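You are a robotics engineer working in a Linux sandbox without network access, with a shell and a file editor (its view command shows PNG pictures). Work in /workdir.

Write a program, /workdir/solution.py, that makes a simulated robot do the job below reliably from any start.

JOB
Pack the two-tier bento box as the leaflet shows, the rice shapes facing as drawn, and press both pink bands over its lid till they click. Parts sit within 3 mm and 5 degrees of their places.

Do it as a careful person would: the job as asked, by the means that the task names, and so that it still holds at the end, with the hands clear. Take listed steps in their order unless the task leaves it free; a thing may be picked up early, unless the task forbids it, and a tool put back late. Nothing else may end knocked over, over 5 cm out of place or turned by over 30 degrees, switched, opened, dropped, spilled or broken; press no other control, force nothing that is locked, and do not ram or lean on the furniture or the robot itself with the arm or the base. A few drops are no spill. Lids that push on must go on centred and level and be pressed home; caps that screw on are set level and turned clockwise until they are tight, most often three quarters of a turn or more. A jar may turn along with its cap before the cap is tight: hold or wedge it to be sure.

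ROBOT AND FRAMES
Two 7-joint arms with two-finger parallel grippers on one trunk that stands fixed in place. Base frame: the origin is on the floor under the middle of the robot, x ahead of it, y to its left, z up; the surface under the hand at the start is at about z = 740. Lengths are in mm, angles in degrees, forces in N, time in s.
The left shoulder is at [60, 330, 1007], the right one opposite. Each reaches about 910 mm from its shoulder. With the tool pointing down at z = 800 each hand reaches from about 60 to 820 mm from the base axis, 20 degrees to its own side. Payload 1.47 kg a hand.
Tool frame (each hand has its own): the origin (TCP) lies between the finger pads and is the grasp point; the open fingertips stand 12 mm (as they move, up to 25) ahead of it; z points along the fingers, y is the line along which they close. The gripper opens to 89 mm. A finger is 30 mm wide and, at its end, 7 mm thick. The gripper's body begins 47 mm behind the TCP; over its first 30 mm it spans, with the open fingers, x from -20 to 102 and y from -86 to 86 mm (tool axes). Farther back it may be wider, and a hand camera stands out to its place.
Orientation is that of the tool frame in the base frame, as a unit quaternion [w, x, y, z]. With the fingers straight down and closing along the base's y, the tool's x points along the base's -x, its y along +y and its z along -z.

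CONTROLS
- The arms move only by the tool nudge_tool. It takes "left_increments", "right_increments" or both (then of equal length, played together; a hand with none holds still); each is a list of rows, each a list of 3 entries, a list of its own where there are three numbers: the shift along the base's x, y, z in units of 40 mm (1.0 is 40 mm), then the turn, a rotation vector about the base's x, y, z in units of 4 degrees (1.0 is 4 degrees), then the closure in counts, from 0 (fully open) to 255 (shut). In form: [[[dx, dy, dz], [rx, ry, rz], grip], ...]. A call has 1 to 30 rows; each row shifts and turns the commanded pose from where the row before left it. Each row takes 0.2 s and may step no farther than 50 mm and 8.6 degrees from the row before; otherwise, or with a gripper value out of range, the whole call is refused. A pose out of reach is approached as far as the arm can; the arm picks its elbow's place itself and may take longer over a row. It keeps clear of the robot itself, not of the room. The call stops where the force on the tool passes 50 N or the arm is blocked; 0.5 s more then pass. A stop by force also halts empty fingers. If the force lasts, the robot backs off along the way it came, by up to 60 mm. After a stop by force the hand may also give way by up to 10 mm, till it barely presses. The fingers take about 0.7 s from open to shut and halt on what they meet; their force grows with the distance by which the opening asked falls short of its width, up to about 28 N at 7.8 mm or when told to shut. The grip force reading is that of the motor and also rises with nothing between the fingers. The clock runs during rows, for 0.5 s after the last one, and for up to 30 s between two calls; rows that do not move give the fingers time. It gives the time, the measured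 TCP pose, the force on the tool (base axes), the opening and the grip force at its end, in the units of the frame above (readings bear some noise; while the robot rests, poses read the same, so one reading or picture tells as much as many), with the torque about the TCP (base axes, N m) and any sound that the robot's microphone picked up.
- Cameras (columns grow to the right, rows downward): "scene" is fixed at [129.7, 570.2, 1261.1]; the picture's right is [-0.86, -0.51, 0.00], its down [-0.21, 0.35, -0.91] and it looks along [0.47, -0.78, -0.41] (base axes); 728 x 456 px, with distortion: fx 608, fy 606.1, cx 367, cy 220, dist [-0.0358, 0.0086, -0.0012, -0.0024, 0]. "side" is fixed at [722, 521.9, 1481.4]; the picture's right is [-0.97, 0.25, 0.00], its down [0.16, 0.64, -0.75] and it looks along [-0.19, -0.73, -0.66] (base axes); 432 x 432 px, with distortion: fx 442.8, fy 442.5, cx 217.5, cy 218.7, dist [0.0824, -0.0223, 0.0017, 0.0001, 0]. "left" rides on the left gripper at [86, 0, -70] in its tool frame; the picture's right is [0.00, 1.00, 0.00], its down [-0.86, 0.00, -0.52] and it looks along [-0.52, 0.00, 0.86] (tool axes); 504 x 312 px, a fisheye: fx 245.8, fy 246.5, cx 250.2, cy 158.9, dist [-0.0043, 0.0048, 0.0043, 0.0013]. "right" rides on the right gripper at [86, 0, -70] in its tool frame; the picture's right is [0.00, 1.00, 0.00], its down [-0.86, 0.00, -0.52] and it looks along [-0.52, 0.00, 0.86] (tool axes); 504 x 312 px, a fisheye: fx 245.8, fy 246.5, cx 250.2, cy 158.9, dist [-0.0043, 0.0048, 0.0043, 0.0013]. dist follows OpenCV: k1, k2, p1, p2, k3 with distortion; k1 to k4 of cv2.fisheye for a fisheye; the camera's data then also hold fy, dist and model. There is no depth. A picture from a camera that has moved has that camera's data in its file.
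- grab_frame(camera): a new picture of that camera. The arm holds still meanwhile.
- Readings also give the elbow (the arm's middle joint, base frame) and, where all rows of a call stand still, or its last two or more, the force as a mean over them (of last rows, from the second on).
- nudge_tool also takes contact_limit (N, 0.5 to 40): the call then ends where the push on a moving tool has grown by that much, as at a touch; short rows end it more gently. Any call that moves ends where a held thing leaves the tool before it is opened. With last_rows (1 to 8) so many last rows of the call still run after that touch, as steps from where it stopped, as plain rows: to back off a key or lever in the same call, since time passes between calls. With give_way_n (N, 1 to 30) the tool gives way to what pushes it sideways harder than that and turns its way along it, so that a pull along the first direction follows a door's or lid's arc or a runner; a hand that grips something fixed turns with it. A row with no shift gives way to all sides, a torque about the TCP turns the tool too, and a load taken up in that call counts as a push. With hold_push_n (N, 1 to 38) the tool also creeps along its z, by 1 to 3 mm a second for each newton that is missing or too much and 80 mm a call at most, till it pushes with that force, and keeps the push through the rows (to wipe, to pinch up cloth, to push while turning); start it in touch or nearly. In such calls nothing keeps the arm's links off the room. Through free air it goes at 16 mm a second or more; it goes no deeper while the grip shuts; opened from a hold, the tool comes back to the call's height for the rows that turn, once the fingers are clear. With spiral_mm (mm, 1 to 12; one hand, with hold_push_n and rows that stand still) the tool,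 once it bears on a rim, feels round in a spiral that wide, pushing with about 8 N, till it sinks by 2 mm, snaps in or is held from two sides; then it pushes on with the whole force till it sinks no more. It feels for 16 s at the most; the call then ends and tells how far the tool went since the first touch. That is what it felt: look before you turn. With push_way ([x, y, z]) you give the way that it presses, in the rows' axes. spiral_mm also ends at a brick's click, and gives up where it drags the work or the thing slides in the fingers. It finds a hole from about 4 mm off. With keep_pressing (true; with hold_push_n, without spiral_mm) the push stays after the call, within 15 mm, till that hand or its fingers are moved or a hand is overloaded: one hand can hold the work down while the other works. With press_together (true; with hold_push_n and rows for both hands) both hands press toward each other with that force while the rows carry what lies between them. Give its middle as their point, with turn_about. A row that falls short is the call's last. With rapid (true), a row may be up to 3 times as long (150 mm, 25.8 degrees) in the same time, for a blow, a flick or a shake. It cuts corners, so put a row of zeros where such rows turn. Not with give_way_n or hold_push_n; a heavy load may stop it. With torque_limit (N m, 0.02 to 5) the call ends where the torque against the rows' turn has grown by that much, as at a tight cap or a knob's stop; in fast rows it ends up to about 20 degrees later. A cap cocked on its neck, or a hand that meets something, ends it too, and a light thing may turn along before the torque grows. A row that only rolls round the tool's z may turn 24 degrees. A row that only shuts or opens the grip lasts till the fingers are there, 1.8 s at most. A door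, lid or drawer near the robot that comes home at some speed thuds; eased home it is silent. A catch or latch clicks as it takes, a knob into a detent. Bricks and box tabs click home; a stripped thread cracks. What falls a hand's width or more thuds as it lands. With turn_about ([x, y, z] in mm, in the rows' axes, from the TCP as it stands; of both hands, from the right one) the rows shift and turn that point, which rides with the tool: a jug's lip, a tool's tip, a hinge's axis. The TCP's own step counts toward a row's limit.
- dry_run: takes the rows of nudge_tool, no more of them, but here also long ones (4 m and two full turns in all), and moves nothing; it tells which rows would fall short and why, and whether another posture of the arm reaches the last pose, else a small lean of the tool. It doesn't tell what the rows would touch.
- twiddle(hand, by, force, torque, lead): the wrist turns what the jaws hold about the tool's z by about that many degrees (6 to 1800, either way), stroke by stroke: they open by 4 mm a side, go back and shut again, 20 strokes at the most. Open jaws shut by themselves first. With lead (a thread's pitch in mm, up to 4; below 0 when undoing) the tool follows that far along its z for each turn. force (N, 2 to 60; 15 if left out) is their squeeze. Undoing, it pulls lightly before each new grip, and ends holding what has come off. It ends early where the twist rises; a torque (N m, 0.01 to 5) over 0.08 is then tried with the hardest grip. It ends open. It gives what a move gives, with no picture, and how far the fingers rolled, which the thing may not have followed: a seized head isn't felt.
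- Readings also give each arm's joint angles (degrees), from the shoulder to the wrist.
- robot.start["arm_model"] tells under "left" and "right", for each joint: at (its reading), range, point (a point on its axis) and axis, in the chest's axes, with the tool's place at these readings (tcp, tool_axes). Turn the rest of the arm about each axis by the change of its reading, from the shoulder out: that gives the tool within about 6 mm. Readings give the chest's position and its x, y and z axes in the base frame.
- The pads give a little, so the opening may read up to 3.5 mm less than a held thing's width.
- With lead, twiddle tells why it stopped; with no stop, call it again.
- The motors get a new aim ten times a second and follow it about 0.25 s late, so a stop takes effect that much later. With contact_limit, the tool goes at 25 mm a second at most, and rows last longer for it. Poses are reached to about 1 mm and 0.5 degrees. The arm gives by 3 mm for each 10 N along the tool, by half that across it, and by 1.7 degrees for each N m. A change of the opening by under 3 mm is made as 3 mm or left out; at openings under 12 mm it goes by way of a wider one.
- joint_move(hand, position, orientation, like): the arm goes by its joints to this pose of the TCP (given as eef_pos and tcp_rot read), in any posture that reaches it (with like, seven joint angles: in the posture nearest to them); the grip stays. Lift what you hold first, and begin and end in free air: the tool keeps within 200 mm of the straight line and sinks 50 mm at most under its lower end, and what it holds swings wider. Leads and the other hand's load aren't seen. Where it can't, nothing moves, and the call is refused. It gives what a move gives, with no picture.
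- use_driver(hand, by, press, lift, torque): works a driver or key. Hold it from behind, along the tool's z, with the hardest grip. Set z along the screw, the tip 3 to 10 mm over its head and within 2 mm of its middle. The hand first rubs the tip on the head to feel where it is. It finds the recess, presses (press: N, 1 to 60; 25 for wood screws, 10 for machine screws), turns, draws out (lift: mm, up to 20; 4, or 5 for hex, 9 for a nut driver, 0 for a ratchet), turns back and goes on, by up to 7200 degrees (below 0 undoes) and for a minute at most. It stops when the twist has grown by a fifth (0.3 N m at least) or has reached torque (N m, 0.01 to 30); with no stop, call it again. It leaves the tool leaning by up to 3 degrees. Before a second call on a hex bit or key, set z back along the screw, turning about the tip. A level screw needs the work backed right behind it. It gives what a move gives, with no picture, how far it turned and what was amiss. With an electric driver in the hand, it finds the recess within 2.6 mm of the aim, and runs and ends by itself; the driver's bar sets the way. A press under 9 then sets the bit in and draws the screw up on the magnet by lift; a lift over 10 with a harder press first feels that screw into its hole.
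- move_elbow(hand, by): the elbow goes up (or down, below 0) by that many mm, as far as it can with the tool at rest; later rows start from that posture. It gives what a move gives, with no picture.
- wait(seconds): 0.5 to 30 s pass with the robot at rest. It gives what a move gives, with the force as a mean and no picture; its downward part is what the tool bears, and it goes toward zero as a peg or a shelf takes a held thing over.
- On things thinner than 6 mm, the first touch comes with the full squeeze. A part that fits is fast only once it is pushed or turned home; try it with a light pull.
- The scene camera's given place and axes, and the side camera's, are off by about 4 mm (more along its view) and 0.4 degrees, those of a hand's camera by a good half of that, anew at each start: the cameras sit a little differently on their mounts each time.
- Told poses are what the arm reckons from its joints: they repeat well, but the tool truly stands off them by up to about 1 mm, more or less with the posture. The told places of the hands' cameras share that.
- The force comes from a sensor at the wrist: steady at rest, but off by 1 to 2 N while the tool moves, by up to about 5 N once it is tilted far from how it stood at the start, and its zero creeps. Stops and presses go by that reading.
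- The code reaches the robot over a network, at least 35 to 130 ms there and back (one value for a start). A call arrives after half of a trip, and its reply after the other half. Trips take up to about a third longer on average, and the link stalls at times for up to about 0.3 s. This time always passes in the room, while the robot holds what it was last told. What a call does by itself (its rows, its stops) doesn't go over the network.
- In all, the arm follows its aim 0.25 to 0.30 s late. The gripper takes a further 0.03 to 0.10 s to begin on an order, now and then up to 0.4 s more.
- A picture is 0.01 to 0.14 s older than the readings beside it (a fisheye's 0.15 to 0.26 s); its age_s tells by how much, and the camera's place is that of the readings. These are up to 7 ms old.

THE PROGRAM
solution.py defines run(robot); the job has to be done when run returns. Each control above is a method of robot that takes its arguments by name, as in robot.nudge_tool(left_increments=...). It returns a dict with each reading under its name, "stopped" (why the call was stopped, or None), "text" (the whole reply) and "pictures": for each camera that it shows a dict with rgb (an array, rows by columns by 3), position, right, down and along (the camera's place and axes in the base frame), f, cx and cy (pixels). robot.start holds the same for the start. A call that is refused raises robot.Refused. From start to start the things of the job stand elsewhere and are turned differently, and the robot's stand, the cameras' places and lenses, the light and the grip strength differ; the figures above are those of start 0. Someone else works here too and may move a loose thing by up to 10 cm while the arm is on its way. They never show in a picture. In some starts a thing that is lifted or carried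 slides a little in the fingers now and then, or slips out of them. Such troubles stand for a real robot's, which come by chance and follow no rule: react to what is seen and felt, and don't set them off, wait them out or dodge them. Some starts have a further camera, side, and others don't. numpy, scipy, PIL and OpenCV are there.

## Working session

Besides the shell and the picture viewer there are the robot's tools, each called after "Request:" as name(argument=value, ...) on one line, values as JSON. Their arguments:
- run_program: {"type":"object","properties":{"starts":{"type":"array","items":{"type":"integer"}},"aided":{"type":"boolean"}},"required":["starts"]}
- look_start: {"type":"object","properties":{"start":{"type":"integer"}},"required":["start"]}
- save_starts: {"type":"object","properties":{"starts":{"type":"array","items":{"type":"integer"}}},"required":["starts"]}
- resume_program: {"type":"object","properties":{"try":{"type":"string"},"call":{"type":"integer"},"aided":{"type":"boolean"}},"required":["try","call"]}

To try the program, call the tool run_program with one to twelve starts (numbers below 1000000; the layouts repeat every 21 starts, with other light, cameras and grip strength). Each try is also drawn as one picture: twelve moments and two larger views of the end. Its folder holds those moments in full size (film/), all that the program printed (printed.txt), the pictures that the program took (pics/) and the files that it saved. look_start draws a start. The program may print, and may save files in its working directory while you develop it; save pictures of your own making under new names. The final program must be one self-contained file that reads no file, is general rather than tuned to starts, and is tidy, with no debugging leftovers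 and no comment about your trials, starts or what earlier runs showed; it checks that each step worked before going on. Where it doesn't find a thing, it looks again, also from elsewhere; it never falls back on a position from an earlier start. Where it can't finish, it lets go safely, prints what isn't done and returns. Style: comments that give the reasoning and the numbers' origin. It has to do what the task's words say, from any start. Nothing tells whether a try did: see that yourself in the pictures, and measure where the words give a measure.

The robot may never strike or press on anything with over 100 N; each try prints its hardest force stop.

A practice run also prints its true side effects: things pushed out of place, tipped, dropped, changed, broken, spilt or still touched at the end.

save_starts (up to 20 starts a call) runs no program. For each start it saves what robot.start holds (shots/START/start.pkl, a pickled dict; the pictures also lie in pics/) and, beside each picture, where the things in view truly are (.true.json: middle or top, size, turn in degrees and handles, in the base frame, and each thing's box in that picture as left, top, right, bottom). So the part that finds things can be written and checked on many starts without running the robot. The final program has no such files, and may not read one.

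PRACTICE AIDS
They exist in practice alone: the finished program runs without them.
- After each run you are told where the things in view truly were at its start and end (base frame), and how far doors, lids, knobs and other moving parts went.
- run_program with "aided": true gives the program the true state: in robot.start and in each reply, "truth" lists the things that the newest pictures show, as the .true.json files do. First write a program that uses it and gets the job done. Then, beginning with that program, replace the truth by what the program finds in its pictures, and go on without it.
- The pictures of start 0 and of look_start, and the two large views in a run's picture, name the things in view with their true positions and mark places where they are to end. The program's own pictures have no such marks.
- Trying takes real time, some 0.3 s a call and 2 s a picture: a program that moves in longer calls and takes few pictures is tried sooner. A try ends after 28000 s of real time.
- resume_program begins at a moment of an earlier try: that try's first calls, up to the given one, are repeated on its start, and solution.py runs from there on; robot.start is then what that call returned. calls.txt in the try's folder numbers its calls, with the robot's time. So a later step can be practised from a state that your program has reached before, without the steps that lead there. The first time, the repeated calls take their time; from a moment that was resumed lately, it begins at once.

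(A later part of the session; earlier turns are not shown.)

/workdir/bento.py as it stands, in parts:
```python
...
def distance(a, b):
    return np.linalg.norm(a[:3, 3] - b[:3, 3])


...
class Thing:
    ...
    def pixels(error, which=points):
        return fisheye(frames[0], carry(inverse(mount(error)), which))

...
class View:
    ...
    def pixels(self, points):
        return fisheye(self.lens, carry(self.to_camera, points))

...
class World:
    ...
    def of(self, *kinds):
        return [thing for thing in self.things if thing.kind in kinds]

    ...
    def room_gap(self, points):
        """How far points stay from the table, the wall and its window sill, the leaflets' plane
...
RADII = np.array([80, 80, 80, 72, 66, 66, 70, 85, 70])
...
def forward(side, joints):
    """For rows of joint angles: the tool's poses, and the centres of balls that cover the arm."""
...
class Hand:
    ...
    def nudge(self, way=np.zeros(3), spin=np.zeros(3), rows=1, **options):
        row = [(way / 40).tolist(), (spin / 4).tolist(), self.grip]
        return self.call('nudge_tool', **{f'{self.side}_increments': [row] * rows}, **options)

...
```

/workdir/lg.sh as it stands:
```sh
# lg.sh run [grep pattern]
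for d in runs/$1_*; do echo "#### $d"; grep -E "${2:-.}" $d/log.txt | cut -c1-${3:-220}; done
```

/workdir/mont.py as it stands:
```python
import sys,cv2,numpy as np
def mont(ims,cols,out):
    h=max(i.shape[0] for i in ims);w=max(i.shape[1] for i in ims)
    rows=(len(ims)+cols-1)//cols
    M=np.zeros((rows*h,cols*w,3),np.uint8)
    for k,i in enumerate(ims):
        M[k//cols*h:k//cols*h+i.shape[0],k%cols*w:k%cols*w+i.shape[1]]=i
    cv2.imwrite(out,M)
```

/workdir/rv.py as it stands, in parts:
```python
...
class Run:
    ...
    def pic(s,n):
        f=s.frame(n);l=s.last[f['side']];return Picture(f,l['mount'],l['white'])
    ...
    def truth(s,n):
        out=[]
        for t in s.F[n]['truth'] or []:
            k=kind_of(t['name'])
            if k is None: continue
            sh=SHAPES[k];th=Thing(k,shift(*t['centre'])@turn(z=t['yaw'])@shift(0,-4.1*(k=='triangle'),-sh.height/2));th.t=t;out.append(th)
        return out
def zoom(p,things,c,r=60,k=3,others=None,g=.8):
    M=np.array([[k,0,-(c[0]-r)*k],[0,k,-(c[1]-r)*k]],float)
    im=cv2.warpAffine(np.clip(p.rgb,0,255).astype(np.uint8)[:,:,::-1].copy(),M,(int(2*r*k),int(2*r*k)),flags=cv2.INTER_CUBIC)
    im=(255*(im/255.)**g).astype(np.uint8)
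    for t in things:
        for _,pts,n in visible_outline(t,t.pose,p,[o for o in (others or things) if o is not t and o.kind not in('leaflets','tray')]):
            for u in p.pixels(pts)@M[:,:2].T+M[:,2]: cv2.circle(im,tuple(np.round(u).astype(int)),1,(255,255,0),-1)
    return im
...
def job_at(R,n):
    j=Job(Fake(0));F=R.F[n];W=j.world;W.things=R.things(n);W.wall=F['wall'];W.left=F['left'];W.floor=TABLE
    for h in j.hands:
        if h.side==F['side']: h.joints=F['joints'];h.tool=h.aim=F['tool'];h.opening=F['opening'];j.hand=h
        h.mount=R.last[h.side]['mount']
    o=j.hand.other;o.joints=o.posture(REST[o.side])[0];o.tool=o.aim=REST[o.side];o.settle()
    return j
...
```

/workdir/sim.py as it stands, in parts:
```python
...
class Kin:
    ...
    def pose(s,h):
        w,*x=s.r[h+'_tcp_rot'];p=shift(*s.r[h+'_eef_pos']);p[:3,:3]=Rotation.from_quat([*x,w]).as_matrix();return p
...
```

Request:
run_program(starts=[0,12,16,19], aided=true)

```text
start 0: the program ran to its end; ended at 680 s after 496 calls; force stops 0; side effects: bento cup0 is still touched; bento tier is still touched; picture: runs/029_start0/film.png
truly, at the start (base frame, mm): bento box middle [670.0, -225.0, 763.0], turned -90.0 degrees; upper bento tier middle [762.0, 23.0, 766.0], turned 99.0 degrees; bento lid middle [794.0, -211.0, 760.0], turned -90.0 degrees; green divider middle [504.0, 0.0, 764.0], turned -82.0 degrees; green divider middle [509.0, -39.0, 764.0], turned -82.0 degrees; green divider middle [515.0, -79.0, 764.0], turned -82.0 degrees; green divider middle [520.0, -119.0, 764.0], turned -82.0 degrees; heart onigiri middle [647.0, -405.0, 762.0], turned 13.0 degrees; heart onigiri middle [379.0, -505.0, 753.0], turned -75.0 degrees; triangle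 onigiri middle [527.0, -314.0, 753.0], turned -70.0 degrees; orange food cup middle [371.0, -341.0, 750.0], turned 97.0 degrees; omelette roll middle [649.0, -483.0, 762.0], turned -76.0 degrees; orange food cup middle [752.0, -361.0, 759.0], turned -114.0 degrees; omelette roll middle [536.0, -462.0, 762.0], turned -120.0 degrees; cherry tomato middle [447.0, -453.0, 752.0], turned -81.0 degrees; meatball middle [743.0, -566.0, 752.0], turned -60.0 degrees
truly, at the end (base frame, mm): bento box middle [342.0, -41.0, 762.0], turned 89.0 degrees; upper bento tier middle [342.0, -42.0, 805.0], turned 89.0 degrees; bento lid middle [794.0, -211.0, 760.0], turned -90.0 degrees; green divider middle [343.0, -13.0, 760.0], turned -91.0 degrees; green divider middle [342.0, -69.0, 760.0], turned -91.0 degrees; green divider middle [343.0, -13.0, 805.0], turned -91.0 degrees; green divider middle [342.0, -70.0, 805.0], turned -91.0 degrees; heart onigiri middle [342.0, -99.0, 757.0], turned -91.0 degrees; heart onigiri middle [342.0, 16.0, 757.0], turned -92.0 degrees; triangle onigiri middle [346.0, -41.0, 757.0], turned -91.0 degrees; orange food cup middle [365.0, 15.0, 814.0], turned -114.0 degrees; omelette roll middle [649.0, -483.0, 762.0], turned -76.0 degrees; orange food cup middle [752.0, -361.0, 759.0], turned -114.0 degrees; omelette roll middle [536.0, -462.0, 762.0], turned -120.0 degrees; cherry tomato middle [447.0, -453.0, 752.0], turned -81.0 degrees; meatball middle [743.0, -566.0, 752.0], turned -60.0 degrees
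CRASH ert
    raise Setback(f'the {step.kind} does not go in')
<run_path>.Setback: the cup does not go in

end 680s calls 496 pics 92 real 525

start 12: the program ran to its end; ended at 644 s after 495 calls; force stops 0; side effects: bento cup0 is still touched; bento tier is still touched; picture: runs/029_start12/film.png
truly, at the start (base frame, mm): bento box middle [464.0, 36.0, 762.0], turned -180.0 degrees; upper bento tier middle [789.0, 164.0, 766.0], turned 175.0 degrees; bento lid middle [801.0, -148.0, 760.0], turned -91.0 degrees; green divider middle [620.0, 145.0, 764.0], turned -90.0 degrees; green divider middle [620.0, 105.0, 764.0], turned -90.0 degrees; green divider middle [620.0, 65.0, 764.0], turned -90.0 degrees; green divider middle [620.0, 25.0, 764.0], turned -90.0 degrees; heart onigiri middle [561.0, -265.0, 762.0], turned -113.0 degrees; heart onigiri middle [707.0, -218.0, 753.0], turned 57.0 degrees; triangle onigiri middle [605.0, -377.0, 762.0], turned 109.0 degrees; orange food cup middle [641.0, -74.0, 750.0], turned 65.0 degrees; omelette roll middle [678.0, -147.0, 753.0], turned -118.0 degrees; orange food cup middle [652.0, -454.0, 755.0], turned -92.0 degrees; omelette roll middle [506.0, -441.0, 758.0], turned -163.0 degrees; cherry tomato middle [744.0, -416.0, 761.0], turned -71.0 degrees; meatball middle [460.0, -312.0, 752.0], turned 158.0 degrees
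truly, at the end (base frame, mm): bento box middle [341.0, -40.0, 762.0], turned 90.0 degrees; upper bento tier middle [341.0, -40.0, 805.0], turned 90.0 degrees; bento lid middle [801.0, -148.0, 760.0], turned -91.0 degrees; green divider middle [342.0, -69.0, 805.0], turned -90.0 degrees; green divider middle [342.0, -12.0, 805.0], turned -90.0 degrees; green divider middle [341.0, -68.0, 760.0], turned -90.0 degrees; green divider middle [341.0, -12.0, 760.0], turned -90.0 degrees; heart onigiri middle [341.0, 18.0, 757.0], turned -89.0 degrees; heart onigiri middle [340.0, -98.0, 757.0], turned -89.0 degrees; triangle onigiri middle [339.0, -44.0, 757.0], turned 150.0 degrees; orange food cup middle [363.0, 16.0, 814.0], turned 50.0 degrees; omelette roll middle [678.0, -147.0, 753.0], turned -118.0 degrees; orange food cup middle [652.0, -454.0, 755.0], turned -92.0 degrees; omelette roll middle [506.0, -441.0, 758.0], turned -163.0 degrees; cherry tomato middle [744.0, -416.0, 761.0], turned -71.0 degrees; meatball middle [460.0, -312.0, 752.0], turned 158.0 degrees
CRASH ert
    raise Setback(f'the {step.kind} does not go in')
<run_path>.Setback: the cup does not go in

end 644s calls 495 pics 91 real 512

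start 16: the program ran to its end; ended at 236 s after 176 calls; force stops 0; side effects: bento divider2 is still touched; picture: runs/029_start16/film.png
truly, at the start (base frame, mm): bento box middle [673.0, -120.0, 763.0], turned -91.0 degrees; upper bento tier middle [747.0, 95.0, 766.0], turned 93.0 degrees; bento lid middle [800.0, -125.0, 760.0], turned -92.0 degrees; green divider middle [639.0, 140.0, 764.0], turned -119.0 degrees; green divider middle [619.0, 105.0, 764.0], turned -119.0 degrees; green divider middle [600.0, 70.0, 764.0], turned -119.0 degrees; green divider middle [580.0, 35.0, 764.0], turned -119.0 degrees; heart onigiri middle [389.0, -410.0, 753.0], turned 17.0 degrees; heart onigiri middle [568.0, -230.0, 761.0], turned -62.0 degrees; triangle onigiri middle [382.0, -190.0, 753.0], turned -30.0 degrees; orange food cup middle [827.0, -389.0, 759.0], turned -18.0 degrees; omelette roll middle [692.0, -270.0, 762.0], turned 36.0 degrees; orange food cup middle [358.0, -306.0, 750.0], turned -104.0 degrees; omelette roll middle [614.0, -327.0, 762.0], turned 42.0 degrees; cherry tomato middle [554.0, -323.0, 761.0], turned -137.0 degrees; meatball middle [708.0, -461.0, 752.0], turned 166.0 degrees
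truly, at the end (base frame, mm): bento box middle [343.0, -18.0, 762.0], turned 90.0 degrees; upper bento tier middle [747.0, 95.0, 766.0], turned 93.0 degrees; bento lid middle [800.0, -125.0, 760.0], turned -92.0 degrees; green divider middle [639.0, 139.0, 764.0], turned -119.0 degrees; green divider middle [619.0, 105.0, 764.0], turned -119.0 degrees; green divider middle [343.0, -46.0, 761.0], turned -90.0 degrees; green divider middle [344.0, 11.0, 760.0], turned -90.0 degrees; heart onigiri middle [389.0, -410.0, 753.0], turned 17.0 degrees; heart onigiri middle [568.0, -230.0, 761.0], turned -62.0 degrees; triangle onigiri middle [382.0, -190.0, 753.0], turned -30.0 degrees; orange food cup middle [827.0, -389.0, 759.0], turned -18.0 degrees; omelette roll middle [692.0, -270.0, 762.0], turned 36.0 degrees; orange food cup middle [358.0, -306.0, 750.0], turned -104.0 degrees; omelette roll middle [614.0, -327.0, 762.0], turned 42.0 degrees; cherry tomato middle [554.0, -323.0, 761.0], turned -137.0 degrees; meatball middle [708.0, -461.0, 752.0], turned 166.0 degrees
CRASH     raise Setback(f'the {step.kind} does not go in')
<run_path>.Setback: the divider does not go in

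end 236s calls 176 pics 34 real 230

start 19: the program ran to its end; ended at 309 s after 231 calls; force stops 0; side effects: none; picture: runs/029_start19/film.png
truly, at the start (base frame, mm): bento box middle [670.0, -125.0, 763.0], turned -90.0 degrees; upper bento tier middle [768.0, 92.0, 766.0], turned -84.0 degrees; bento lid middle [800.0, -125.0, 760.0], turned -92.0 degrees; green divider middle [624.0, 165.0, 764.0], turned -83.0 degrees; green divider middle [629.0, 126.0, 764.0], turned -83.0 degrees; green divider middle [634.0, 86.0, 764.0], turned -83.0 degrees; green divider middle [639.0, 46.0, 764.0], turned -83.0 degrees; heart onigiri middle [422.0, -16.0, 753.0], turned 63.0 degrees; heart onigiri middle [504.0, -215.0, 753.0], turned 113.0 degrees; triangle onigiri middle [563.0, -21.0, 753.0], turned -92.0 degrees; orange food cup middle [408.0, -178.0, 750.0], turned 111.0 degrees; omelette roll middle [684.0, -287.0, 762.0], turned -122.0 degrees; orange food cup middle [469.0, -293.0, 750.0], turned 66.0 degrees; omelette roll middle [676.0, -463.0, 753.0], turned 102.0 degrees; cherry tomato middle [383.0, -364.0, 752.0], turned 52.0 degrees; meatball middle [857.0, -427.0, 752.0], turned -50.0 degrees
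truly, at the end (base frame, mm): bento box middle [301.0, 102.0, 762.0], turned -90.0 degrees; upper bento tier middle [768.0, 92.0, 766.0], turned -84.0 degrees; bento lid middle [800.0, -125.0, 760.0], turned -92.0 degrees; green divider middle [301.0, 74.0, 760.0], turned -90.0 degrees; green divider middle [301.0, 130.0, 760.0], turned -90.0 degrees; green divider middle [634.0, 86.0, 764.0], turned -83.0 degrees; green divider middle [639.0, 46.0, 764.0], turned -83.0 degrees; heart onigiri middle [301.0, 158.0, 757.0], turned -91.0 degrees; heart onigiri middle [504.0, -215.0, 753.0], turned 113.0 degrees; triangle onigiri middle [563.0, -21.0, 753.0], turned -92.0 degrees; orange food cup middle [408.0, -178.0, 750.0], turned 111.0 degrees; omelette roll middle [684.0, -287.0, 762.0], turned -122.0 degrees; orange food cup middle [469.0, -293.0, 750.0], turned 66.0 degrees; omelette roll middle [676.0, -463.0, 753.0], turned 102.0 degrees; cherry tomato middle [383.0, -364.0, 752.0], turned 52.0 degrees; meatball middle [857.0, -427.0, 752.0], turned -50.0 degrees
CRASH aise Setback(f'no hand can take the {step.kind}')
<run_path>.Setback: no hand can take the triangle

end 309s calls 231 pics 45 real 263
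```

```bash
cd /workdir && sh lg.sh 029 'RESULT|SETB|SLID|\.\. |MOVED' 175 | sed 's/stopped in row//; s/nudge_tool//' | awk '!/SETBACK/||!s[$5 $6 $7 $8]++' | head -80
```

```text
#### runs/029_start0
141s c92 p21    ..   13 (right hand): touch  [([342.8, -12.3, 790.1], [-0.5, 0.3, -0.1])]
148s c98 p22   RESULT divider -0.0,0.0,0.0 y0.0 t0.0 m0.73 e0.91 n47 true [0.3 0.7] y-180.0 t0 z744.0
175s c119 p26    ..   13 (right hand): touch  [([341.2, -69.0, 790.4], [-0.5, 0.6, 0.4])]
182s c125 p27   RESULT divider -0.0,-0.0,0.0 y-0.0 t0.0 m0.75 e0.92 n48 true [-0.3  0.4] y-180.0 t0 z744.0
231s c158 p32   RESULT heart -0.1,-1.2,0.0 y-0.3 t0.0 m0.34 e0.61 n72 true [ 0.  -0.8] y-181.0 t0 z744.0
254s c174 p35    ..   1 (right hand): the held thing left the tool; the commanded pose is now the measured one  [([526.4, -315.6, 776.2], [-0.6, 0.4, -
254s c174 p35  SETBACK the right hand did not get there ( 1 (right ha m0.09 e0.36 n72
276s c193 p38   RESULT triangle 0.4,1.0,-0.0 y1.4 t0.0 m0.27 e0.48 n69 true [-0.1 -0.1] y-180.0 t0 z744.0
325s c228 p43   RESULT heart 0.4,0.5,-0.0 y0.8 t0.0 m0.37 e0.65 n72 true [-0.   0.7] y-180.0 t0 z744.0
370s c258 p47    ..   4 (left hand): touch  [([296.7, -33.2, 838.5], [0.0, 0.7, -0.5])]
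406s c286 p52    ..   13 (left hand): touch  [([343.3, -13.1, 835.2], [0.2, 0.1, 0.6])]
413s c292 p53   RESULT divider 0.0,0.0,-0.0 y-0.0 t0.0 m0.78 e0.94 n48 true [-0.7  0.4] y-180.0 t0 z789.0
534s c381 p69    ..   13 (right hand): touch  [([341.8, -70.6, 835.2], [-0.5, -0.1, 0.7])]
541s c387 p70   RESULT divider -0.0,0.0,0.0 y-0.0 t0.0 m0.77 e0.93 n48 true [0.7 0.5] y-180.0 t0 z789.0
564s c406 p74  SETBACK the cup has slipped out m0.00 e0.01 n41
650s c472 p88    ..   11 (right hand): touch  [([365.0, 11.1, 846.0], [-0.6, 0.8, 1.2])]
650s c472 p88  SETBACK the cup does not go in m0.35 e0.53 n89
664s c484 p90    ..   11 (right hand): touch  [([364.7, 11.2, 846.1], [-0.6, 0.4, 1.0])]
680s c496 p92    ..   11 (right hand): touch  [([365.1, 11.0, 846.0], [-1.2, -0.2, 1.2])]
#### runs/029_start12
132s c94 p21    ..   13 (right hand): touch  [([341.0, -10.7, 790.8], [0.0, 0.3, 0.8])]
139s c100 p22   RESULT divider 0.0,0.0,-0.0 y-0.0 t0.0 m0.65 e0.81 n47 true [0.3 1. ] y-180.0 t0 z744.0
169s c124 p26    ..   13 (right hand): touch  [([341.1, -67.2, 790.1], [0.4, 0.0, 0.3])]
176s c130 p27   RESULT divider -0.0,0.0,0.0 y0.0 t0.0 m0.64 e0.82 n47 true [-0.3  1. ] y-180.0 t0 z744.0
221s c162 p32   RESULT heart -0.2,-0.3,0.0 y0.4 t0.0 m0.47 e0.67 n72 true [0.  0.1] y-179.0 t0 z744.0
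242s c180 p35  SETBACK something is in the way at the triangle m0.10 e0.31 n72
244s c182 p35    ..   3 (right hand): the arm was blocked; the commanded pose is now the measured one  [([608.4, -367.1, 785.3], [0.4, -0.2, 0.1])]
282s c214 p40   RESULT triangle 0.3,0.1,0.0 y-0.2 t0.0 m0.38 e0.56 n66 true [0.5 1. ] y60.0 t0 z744.0
316s c239 p44  SETBACK the heart has slipped out m0.00 e0.04 n43
436s c327 p64   RESULT heart 0.6,-1.1,0.0 y1.6 t0.0 m0.44 e0.66 n72 true [1.  0.1] y-179.0 t0 z744.0
476s c355 p68    ..   4 (left hand): touch  [([341.7, 45.4, 839.6], [-1.6, 0.2, 1.0])]
512s c385 p73    ..   13 (left hand): touch  [([341.7, -11.5, 834.9], [-0.6, 0.1, 1.1])]
519s c391 p74   RESULT divider 0.0,0.0,0.0 y0.0 t0.0 m0.72 e0.86 n48 true [-0.7  0.1] y-180.0 t0 z789.0
549s c415 p78    ..   13 (left hand): touch  [([341.6, -69.0, 835.2], [-0.8, 0.2, 0.7])]
557s c421 p79   RESULT divider -0.0,-0.0,0.0 y-0.0 t0.0 m0.77 e0.91 n53 true [ 0.7 -0.1] y-180.0 t0 z789.0
592s c447 p83    ..   11 (left hand): touch  [([362.6, 20.2, 845.9], [-0.6, 0.3, 1.4])]
605s c459 p85    ..   11 (left hand): touch  [([362.2, 20.1, 846.0], [-0.8, -0.1, 1.0])]
610s c465 p86   load SLID m0.38 e0.66 n24 d [-1.9 -0.   2.3] 0.0 23.6 0.1 | true [362.0, 16.0, 874.0] y50.0 t1 err [ 0.8 -0.8 -3.7]
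618s c471 p87    ..   12 (left hand): touch  [([362.9, 20.0, 845.8], [-0.8, 0.4, 1.1])]
631s c483 p89    ..   12 (left hand): touch  [([363.0, 20.1, 845.6], [-0.4, 0.0, 1.2])]
644s c495 p91    ..   12 (left hand): touch  [([363.3, 19.9, 845.7], [-0.6, 0.2, 1.0])]
#### runs/029_start16
142s c98 p21    ..   13 (right hand): touch  [([340.5, 12.1, 790.3], [-0.1, 0.1, 0.7])]
150s c104 p22   RESULT divider 0.0,0.0,0.0 y-0.0 t0.0 m0.72 e0.89 n49 true [ 0.3 -0.2] y-180.0 t0 z744.0
181s c128 p26    ..   13 (right hand): touch  [([341.5, -45.2, 792.9], [-0.4, -0.3, 0.8])]
181s c128 p26  SETBACK the divider does not go in m0.47 e0.61 n93
195s c140 p28    ..   13 (right hand): touch  [([341.7, -45.0, 793.1], [-0.2, -0.1, 0.9])]
208s c152 p30    ..   13 (right hand): touch  [([342.5, -45.9, 793.0], [-0.5, -0.1, 1.1])]
222s c164 p32    ..   13 (right hand): touch  [([342.9, -46.0, 792.9], [-0.1, 0.0, 0.9])]
236s c176 p34    ..   13 (right hand): touch  [([343.1, -46.5, 792.9], [-0.1, -0.2, 0.9])]
#### runs/029_start19
145s c98 p21    ..   13 (left hand): touch  [([300.8, 130.8, 789.8], [0.0, 0.2, 0.7])]
156s c106 p22   RESULT divider 0.0,0.0,0.0 y0.0 t0.0 m0.79 e0.95 n53 true [0.3 0.2] y0.0 t0 z744.0
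185s c131 p26    ..   13 (left hand): touch  [([301.3, 74.0, 790.3], [0.3, 0.3, 0.8])]
195s c139 p27   RESULT divider 0.0,-0.0,0.0 y-0.0 t0.0 m0.77 e0.95 n48 true [-0.3 -0.2] y0.0 t0 z744.0
240s c173 p32   RESULT heart 0.6,-0.3,0.0 y-1.0 t0.0 m0.27 e0.57 n72 true [1.  0.1] y-1.0 t0 z744.0
266s c194 p37  SETBACK no hand can take the triangle m0.23 e0.40 n131
```

```bash
cd /workdir && awk '$1+0>=248 && $1+0<=272 || $1+0>=548 && $1+0<=645' runs/029_start0/log.txt | cut -c1-180; echo; awk '$1+0>=228 && $1+0<=425' runs/029_start12/log.txt | cut -c1-180 | grep -v stack; tail -22 runs/029_start19/log.txt | grep -m3 -E 'locate|ASIDE'
```

```text
251s c172 p35   hover 523.0,-316.6,739.7 y-69.7 t0.0 m0.09 e0.36 n72 | true [527.0, -314.0, 753.0] y-70.0 t0 err [-4.  -2.6 -0.1] dy0.3
253s c173 p35   grip 42.7 0.1 [-0.1  0.1 -1. ]
254s c174 p35    .. nudge_tool stopped in row 1 (right hand): the held thing left the tool; the commanded pose is now the measured one  [([526.4, -315.6, 776.2], [-0.6, 0.4, -1.1])
254s c174 p35  SETBACK the right hand did not get there (stopped in row 1 (right ha m0.09 e0.36 n72
259s c179 p36   load  m0.00 e0.20 n40 d [-0.   0.   0.1] 0.0 40.1 2.7 | true [526.0, -314.0, 796.0] y-70.0 t0 err [-4.3 -2.4  0.5] dy0.5
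259s c179 p36 == triangle (0, 0, 4)
264s c184 p37   load  m0.27 e0.45 n40 d [-0.1  0.   0.2] 0.0 40.1 2.9 | true [347.0, -41.0, 816.0] y-92.0 t0 err [-4.4 -0.4  0.4] dy1.0
264s c184 p37   stack  341.2,-41.7,740.0 y-90.6 t0.0 m0.41 e0.62 n85 | true [341.0, -41.0, 762.0] y89.0 t0 err [ 0.2 -0.7  0.5] dy0.4
270s c187 p37   release 340.9,-41.7,745.6 y-90.5 t0.2 [-0.4 -0.1 -1.2]
550s c394 p72  locate cup 371.9,-341.2,736.9 y-0.0 t9.8 m0.48 | true [371.0, -341.0, 750.0] y97.0 t0 err [-0.5 -1.3 -3.3]
550s c394 p72  ASIDE cup
550s c394 p72  take right 372.6,-341.8,771.5 y-149.8 t5.5 (52, 40.4, 39, 47)
558s c400 p73   hover 371.1,-341.1,736.6 y0.4 t9.5 m0.46 e0.54 n62 | true [371.0, -341.0, 750.0] y97.0 t0 err [-0.5 -1.6 -3.5]
559s c401 p73   grip 38.9 0.1 [-0.4  0.   0. ]
564s c406 p74  SETBACK the cup has slipped out m0.00 e0.01 n41
566s c408 p74 == cup (-57, 21.5, 10)
588s c424 p79  locate cup 370.6,-343.0,736.6 y-0.0 t9.7 m0.49 | true [371.0, -341.0, 750.0] y98.0 t0 err [-0.  -0.4 -3.6]
588s c424 p79  ASIDE cup
588s c424 p79  take right 371.8,-337.3,771.0 y75.0 t9.7 (52, 40.4, 39, 47)
596s c430 p80   hover 371.2,-343.4,736.3 y-0.2 t10.8 m0.55 e0.51 n63 | true [371.0, -341.0, 750.0] y98.0 t0 err [ 0.9 -0.7 -3.9]
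597s c431 p80   grip 38.9 0.0 [-0.4  0.1 -0.6]
602s c436 p81  SETBACK the cup has slipped out m0.00 e0.01 n42
605s c438 p81 == cup (-57, 21.5, 10)
626s c454 p86  locate cup 371.2,-343.5,740.0 y-0.0 t0.0 m0.36 | true [372.0, -342.0, 750.0] y98.0 t0 err [-0.8 -1.5 -0. ]
626s c454 p86  take right 368.9,-339.5,782.8 y120.0 t40.0 (14, 21.5, 24, 14)
635s c461 p87   hover 371.8,-342.3,739.5 y-0.0 t0.0 m0.53 e0.89 n18 | true [372.0, -342.0, 750.0] y98.0 t0 err [-0.2 -0.3 -0.5]
636s c462 p87   grip 23.5 0.1 [ 0.3 -0.5 -1.8]
645s c469 p88   load  m0.49 e0.75 n23 d [-1.1 -0.   1.2] 0.0 23.5 0.1 | true [365.0, -57.0, 859.0] y-114.0 t1 err [-0.   0.9 -0.9]
645s c469 p88   stack  342.0,-41.4,779.0 y-90.7 t0.0 m0.35 e0.53 n89 | true [342.0, -42.0, 805.0] y89.0 t0 err [-0.   0.6 -0.5] dy0.3

234s c173 p34  locate triangle 609.9,-375.7,749.0 y-130.7 t0.0 m0.31 | true [605.0, -377.0, 762.0] y109.0 t0 err [4.9 1.3 0.2] dy0.3
234s c173 p34  take right 610.6,-371.7,782.8 y169.3 t0.0 (np.float64(54.599999999999994), np.float64(41.599999999999994), np.float64(39.39999999999999), np.float64(47.9999999999999
242s c180 p35  SETBACK something is in the way at the triangle m0.10 e0.31 n72
244s c182 p35    .. nudge_tool stopped in row 3 (right hand): the arm was blocked; the commanded pose is now the measured one  [([608.4, -367.1, 785.3], [0.4, -0.2, 0.1])]
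244s c182 p35 == triangle (0, 0, 4)
257s c192 p37  locate triangle 609.5,-375.1,749.0 y-10.6 t0.0 m0.50 | true [605.0, -377.0, 762.0] y109.0 t0 err [4.5 1.9 0.2] dy0.4
257s c192 p37  take right 612.6,-377.7,782.8 y-130.6 t0.0 (np.float64(54.599999999999994), np.float64(41.599999999999994), np.float64(39.39999999999999), np.float64(47.999999999999
262s c197 p38   hover 608.9,-374.5,748.8 y-10.8 t0.0 m0.39 e0.55 n72 | true [605.0, -377.0, 762.0] y109.0 t0 err [3.9 2.5 0. ] dy0.2
264s c198 p38   grip 40.5 3.1 [ 0.1 -0.2  1.3]
271s c205 p39   load  m0.26 e0.43 n43 d [-0.1  0.  -0.1] 0.0 40.5 3.0 | true [339.0, -43.0, 817.0] y150.0 t0 err [ 1.7  4.7 -0.7] dy0.2
276s c208 p39   release 340.5,-38.4,745.5 y30.2 t0.2 [-0.1 -0.3 -0.2]
282s c214 p40   RESULT triangle 0.3,0.1,0.0 y-0.2 t0.0 m0.38 e0.56 n66 true [0.5 1. ] y60.0 t0 z744.0
282s c214 p40 == heart (57, 0, 4)
296s c225 p42  locate heart 707.4,-217.0,740.0 y57.5 t0.0 m0.61 | true [707.0, -218.0, 753.0] y57.0 t0 err [0.4 1.  0.1] dy0.5
296s c225 p42  take right 707.5,-217.0,773.9 y-122.5 t0.0 (np.float64(53.7), np.float64(40.7), np.float64(38.5), np.float64(47.1))
304s c231 p43   hover 707.5,-217.0,739.9 y57.6 t0.0 m0.43 e0.59 n82 | true [707.0, -218.0, 753.0] y57.0 t0 err [0.5 1.  0. ] dy0.6
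305s c232 p43   grip 38.1 0.0 [ 0.  -0.1  0.1]
316s c239 p44  SETBACK the heart has slipped out m0.00 e0.04 n43
318s c241 p44 == heart (57, 0, 4)
398s c300 p61  locate heart 637.1,-188.3,740.0 y54.7 t0.0 m0.40 | true [637.0, -188.0, 753.0] y55.0 t0 err [ 0.1 -0.3  0.1] dy-0.3
398s c300 p61  take right 640.7,-183.3,773.0 y-125.3 t15.0 (np.float64(53.7), np.float64(40.7), np.float64(38.5), np.float64(47.1))
408s c307 p62   hover 636.8,-187.7,739.7 y55.1 t0.0 m0.33 e0.45 n82 | true [637.0, -188.0, 753.0] y55.0 t0 err [-0.2  0.3 -0.2] dy0.1
409s c308 p62   grip 39.6 4.3 [ 0.3 -0.2  0.7]
418s c315 p63   load  m0.45 e0.59 n43 d [-0.1  0.  -0.2] -0.0 39.6 4.1 | true [340.0, -26.0, 817.0] y-90.0 t0 err [ 0.2  0.2 -0.4] dy0.3
424s c318 p63   release 340.0,-96.5,745.7 y-90.2 t0.1 [ 0.2 -0.4  0.2]
```

```bash
cd /workdir && sed -n '174,186p' runs/029_start12/calls.txt | cut -c1-200; cat > t.py <<'E'
from rv import *
R=Run('029_12');j=job_at(R,35);h=j.hand
print(h.joints,forward('right',h.joints)[1][0],(j.world.room_gap(forward('right',h.joints)[1][0])-RADII))
R=Run('029_19');j=job_at(R,37);W=j.world
t=W.of('triangle')[0];print(t.pose[:3,3],t.pose[:3,2]*100,[(o.kind,o.pose[:3,3]) for o in W.things if distance(o.pose,t.pose)<150])
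R0=Run('029_0')
ims=[]
for r,n,k in((R0,71,'cup'),(R0,72,'cup'),(R0,73,'cup'),(R,36,'triangle'),(R,37,'triangle'),(R0,35,'triangle')):
    p=r.pic(n);T=r.truth(n);ref={'cup':(371,-341,750),'triangle':(563,-21,753) if r is R else (527,-314,753)}[k]
    t=min([t for t in T if t.kind==k],key=lambda t:np.linalg.norm(t.middle-ref));ims.append(zoom(p,[t],p.pixels(t.middle),50,3))
mont(ims,3,'v/a.png')
E
OMP_NUM_THREADS=1 python t.py
```

```text
174 235.9 s nudge_tool
175 237.1 s joint_move
176 238.1 s joint_move
177 239.1 s wait
178 239.2 s grab_frame
179 240.3 s nudge_tool
180 242.1 s nudge_tool
181 243.2 s wait
182 244.2 s nudge_tool
183 245.7 s joint_move
184 247.5 s joint_move
185 249.4 s joint_move
186 250.4 s wait
[  0.   24.2  -4.8 107.2   2.7  48.6   4.7] [[ 227.8 -334.4 1252.8]
 [ 289.2 -340.3 1219.2]
 [ 350.6 -346.1 1185.7]
 [ 412.1 -352.  1152.1]
 [ 473.5 -357.8 1118.5]
 [ 534.9 -363.7 1084.9]
 [ 610.6 -371.8 1008.3]
 [ 640.2 -377.4  928.3]
 [ 610.9 -371.7  868.3]] [83.6 77.7 70.7 45.1 17.5  6.3 20.6 35.2 56.3]
[ 897.9 -306.4  756.7] [   0.1 -100.     0. ] [('triangle', array([ 897.9, -306.4,  756.7])), ('meatball', array([ 855.9, -427.8,  740. ]))]
```

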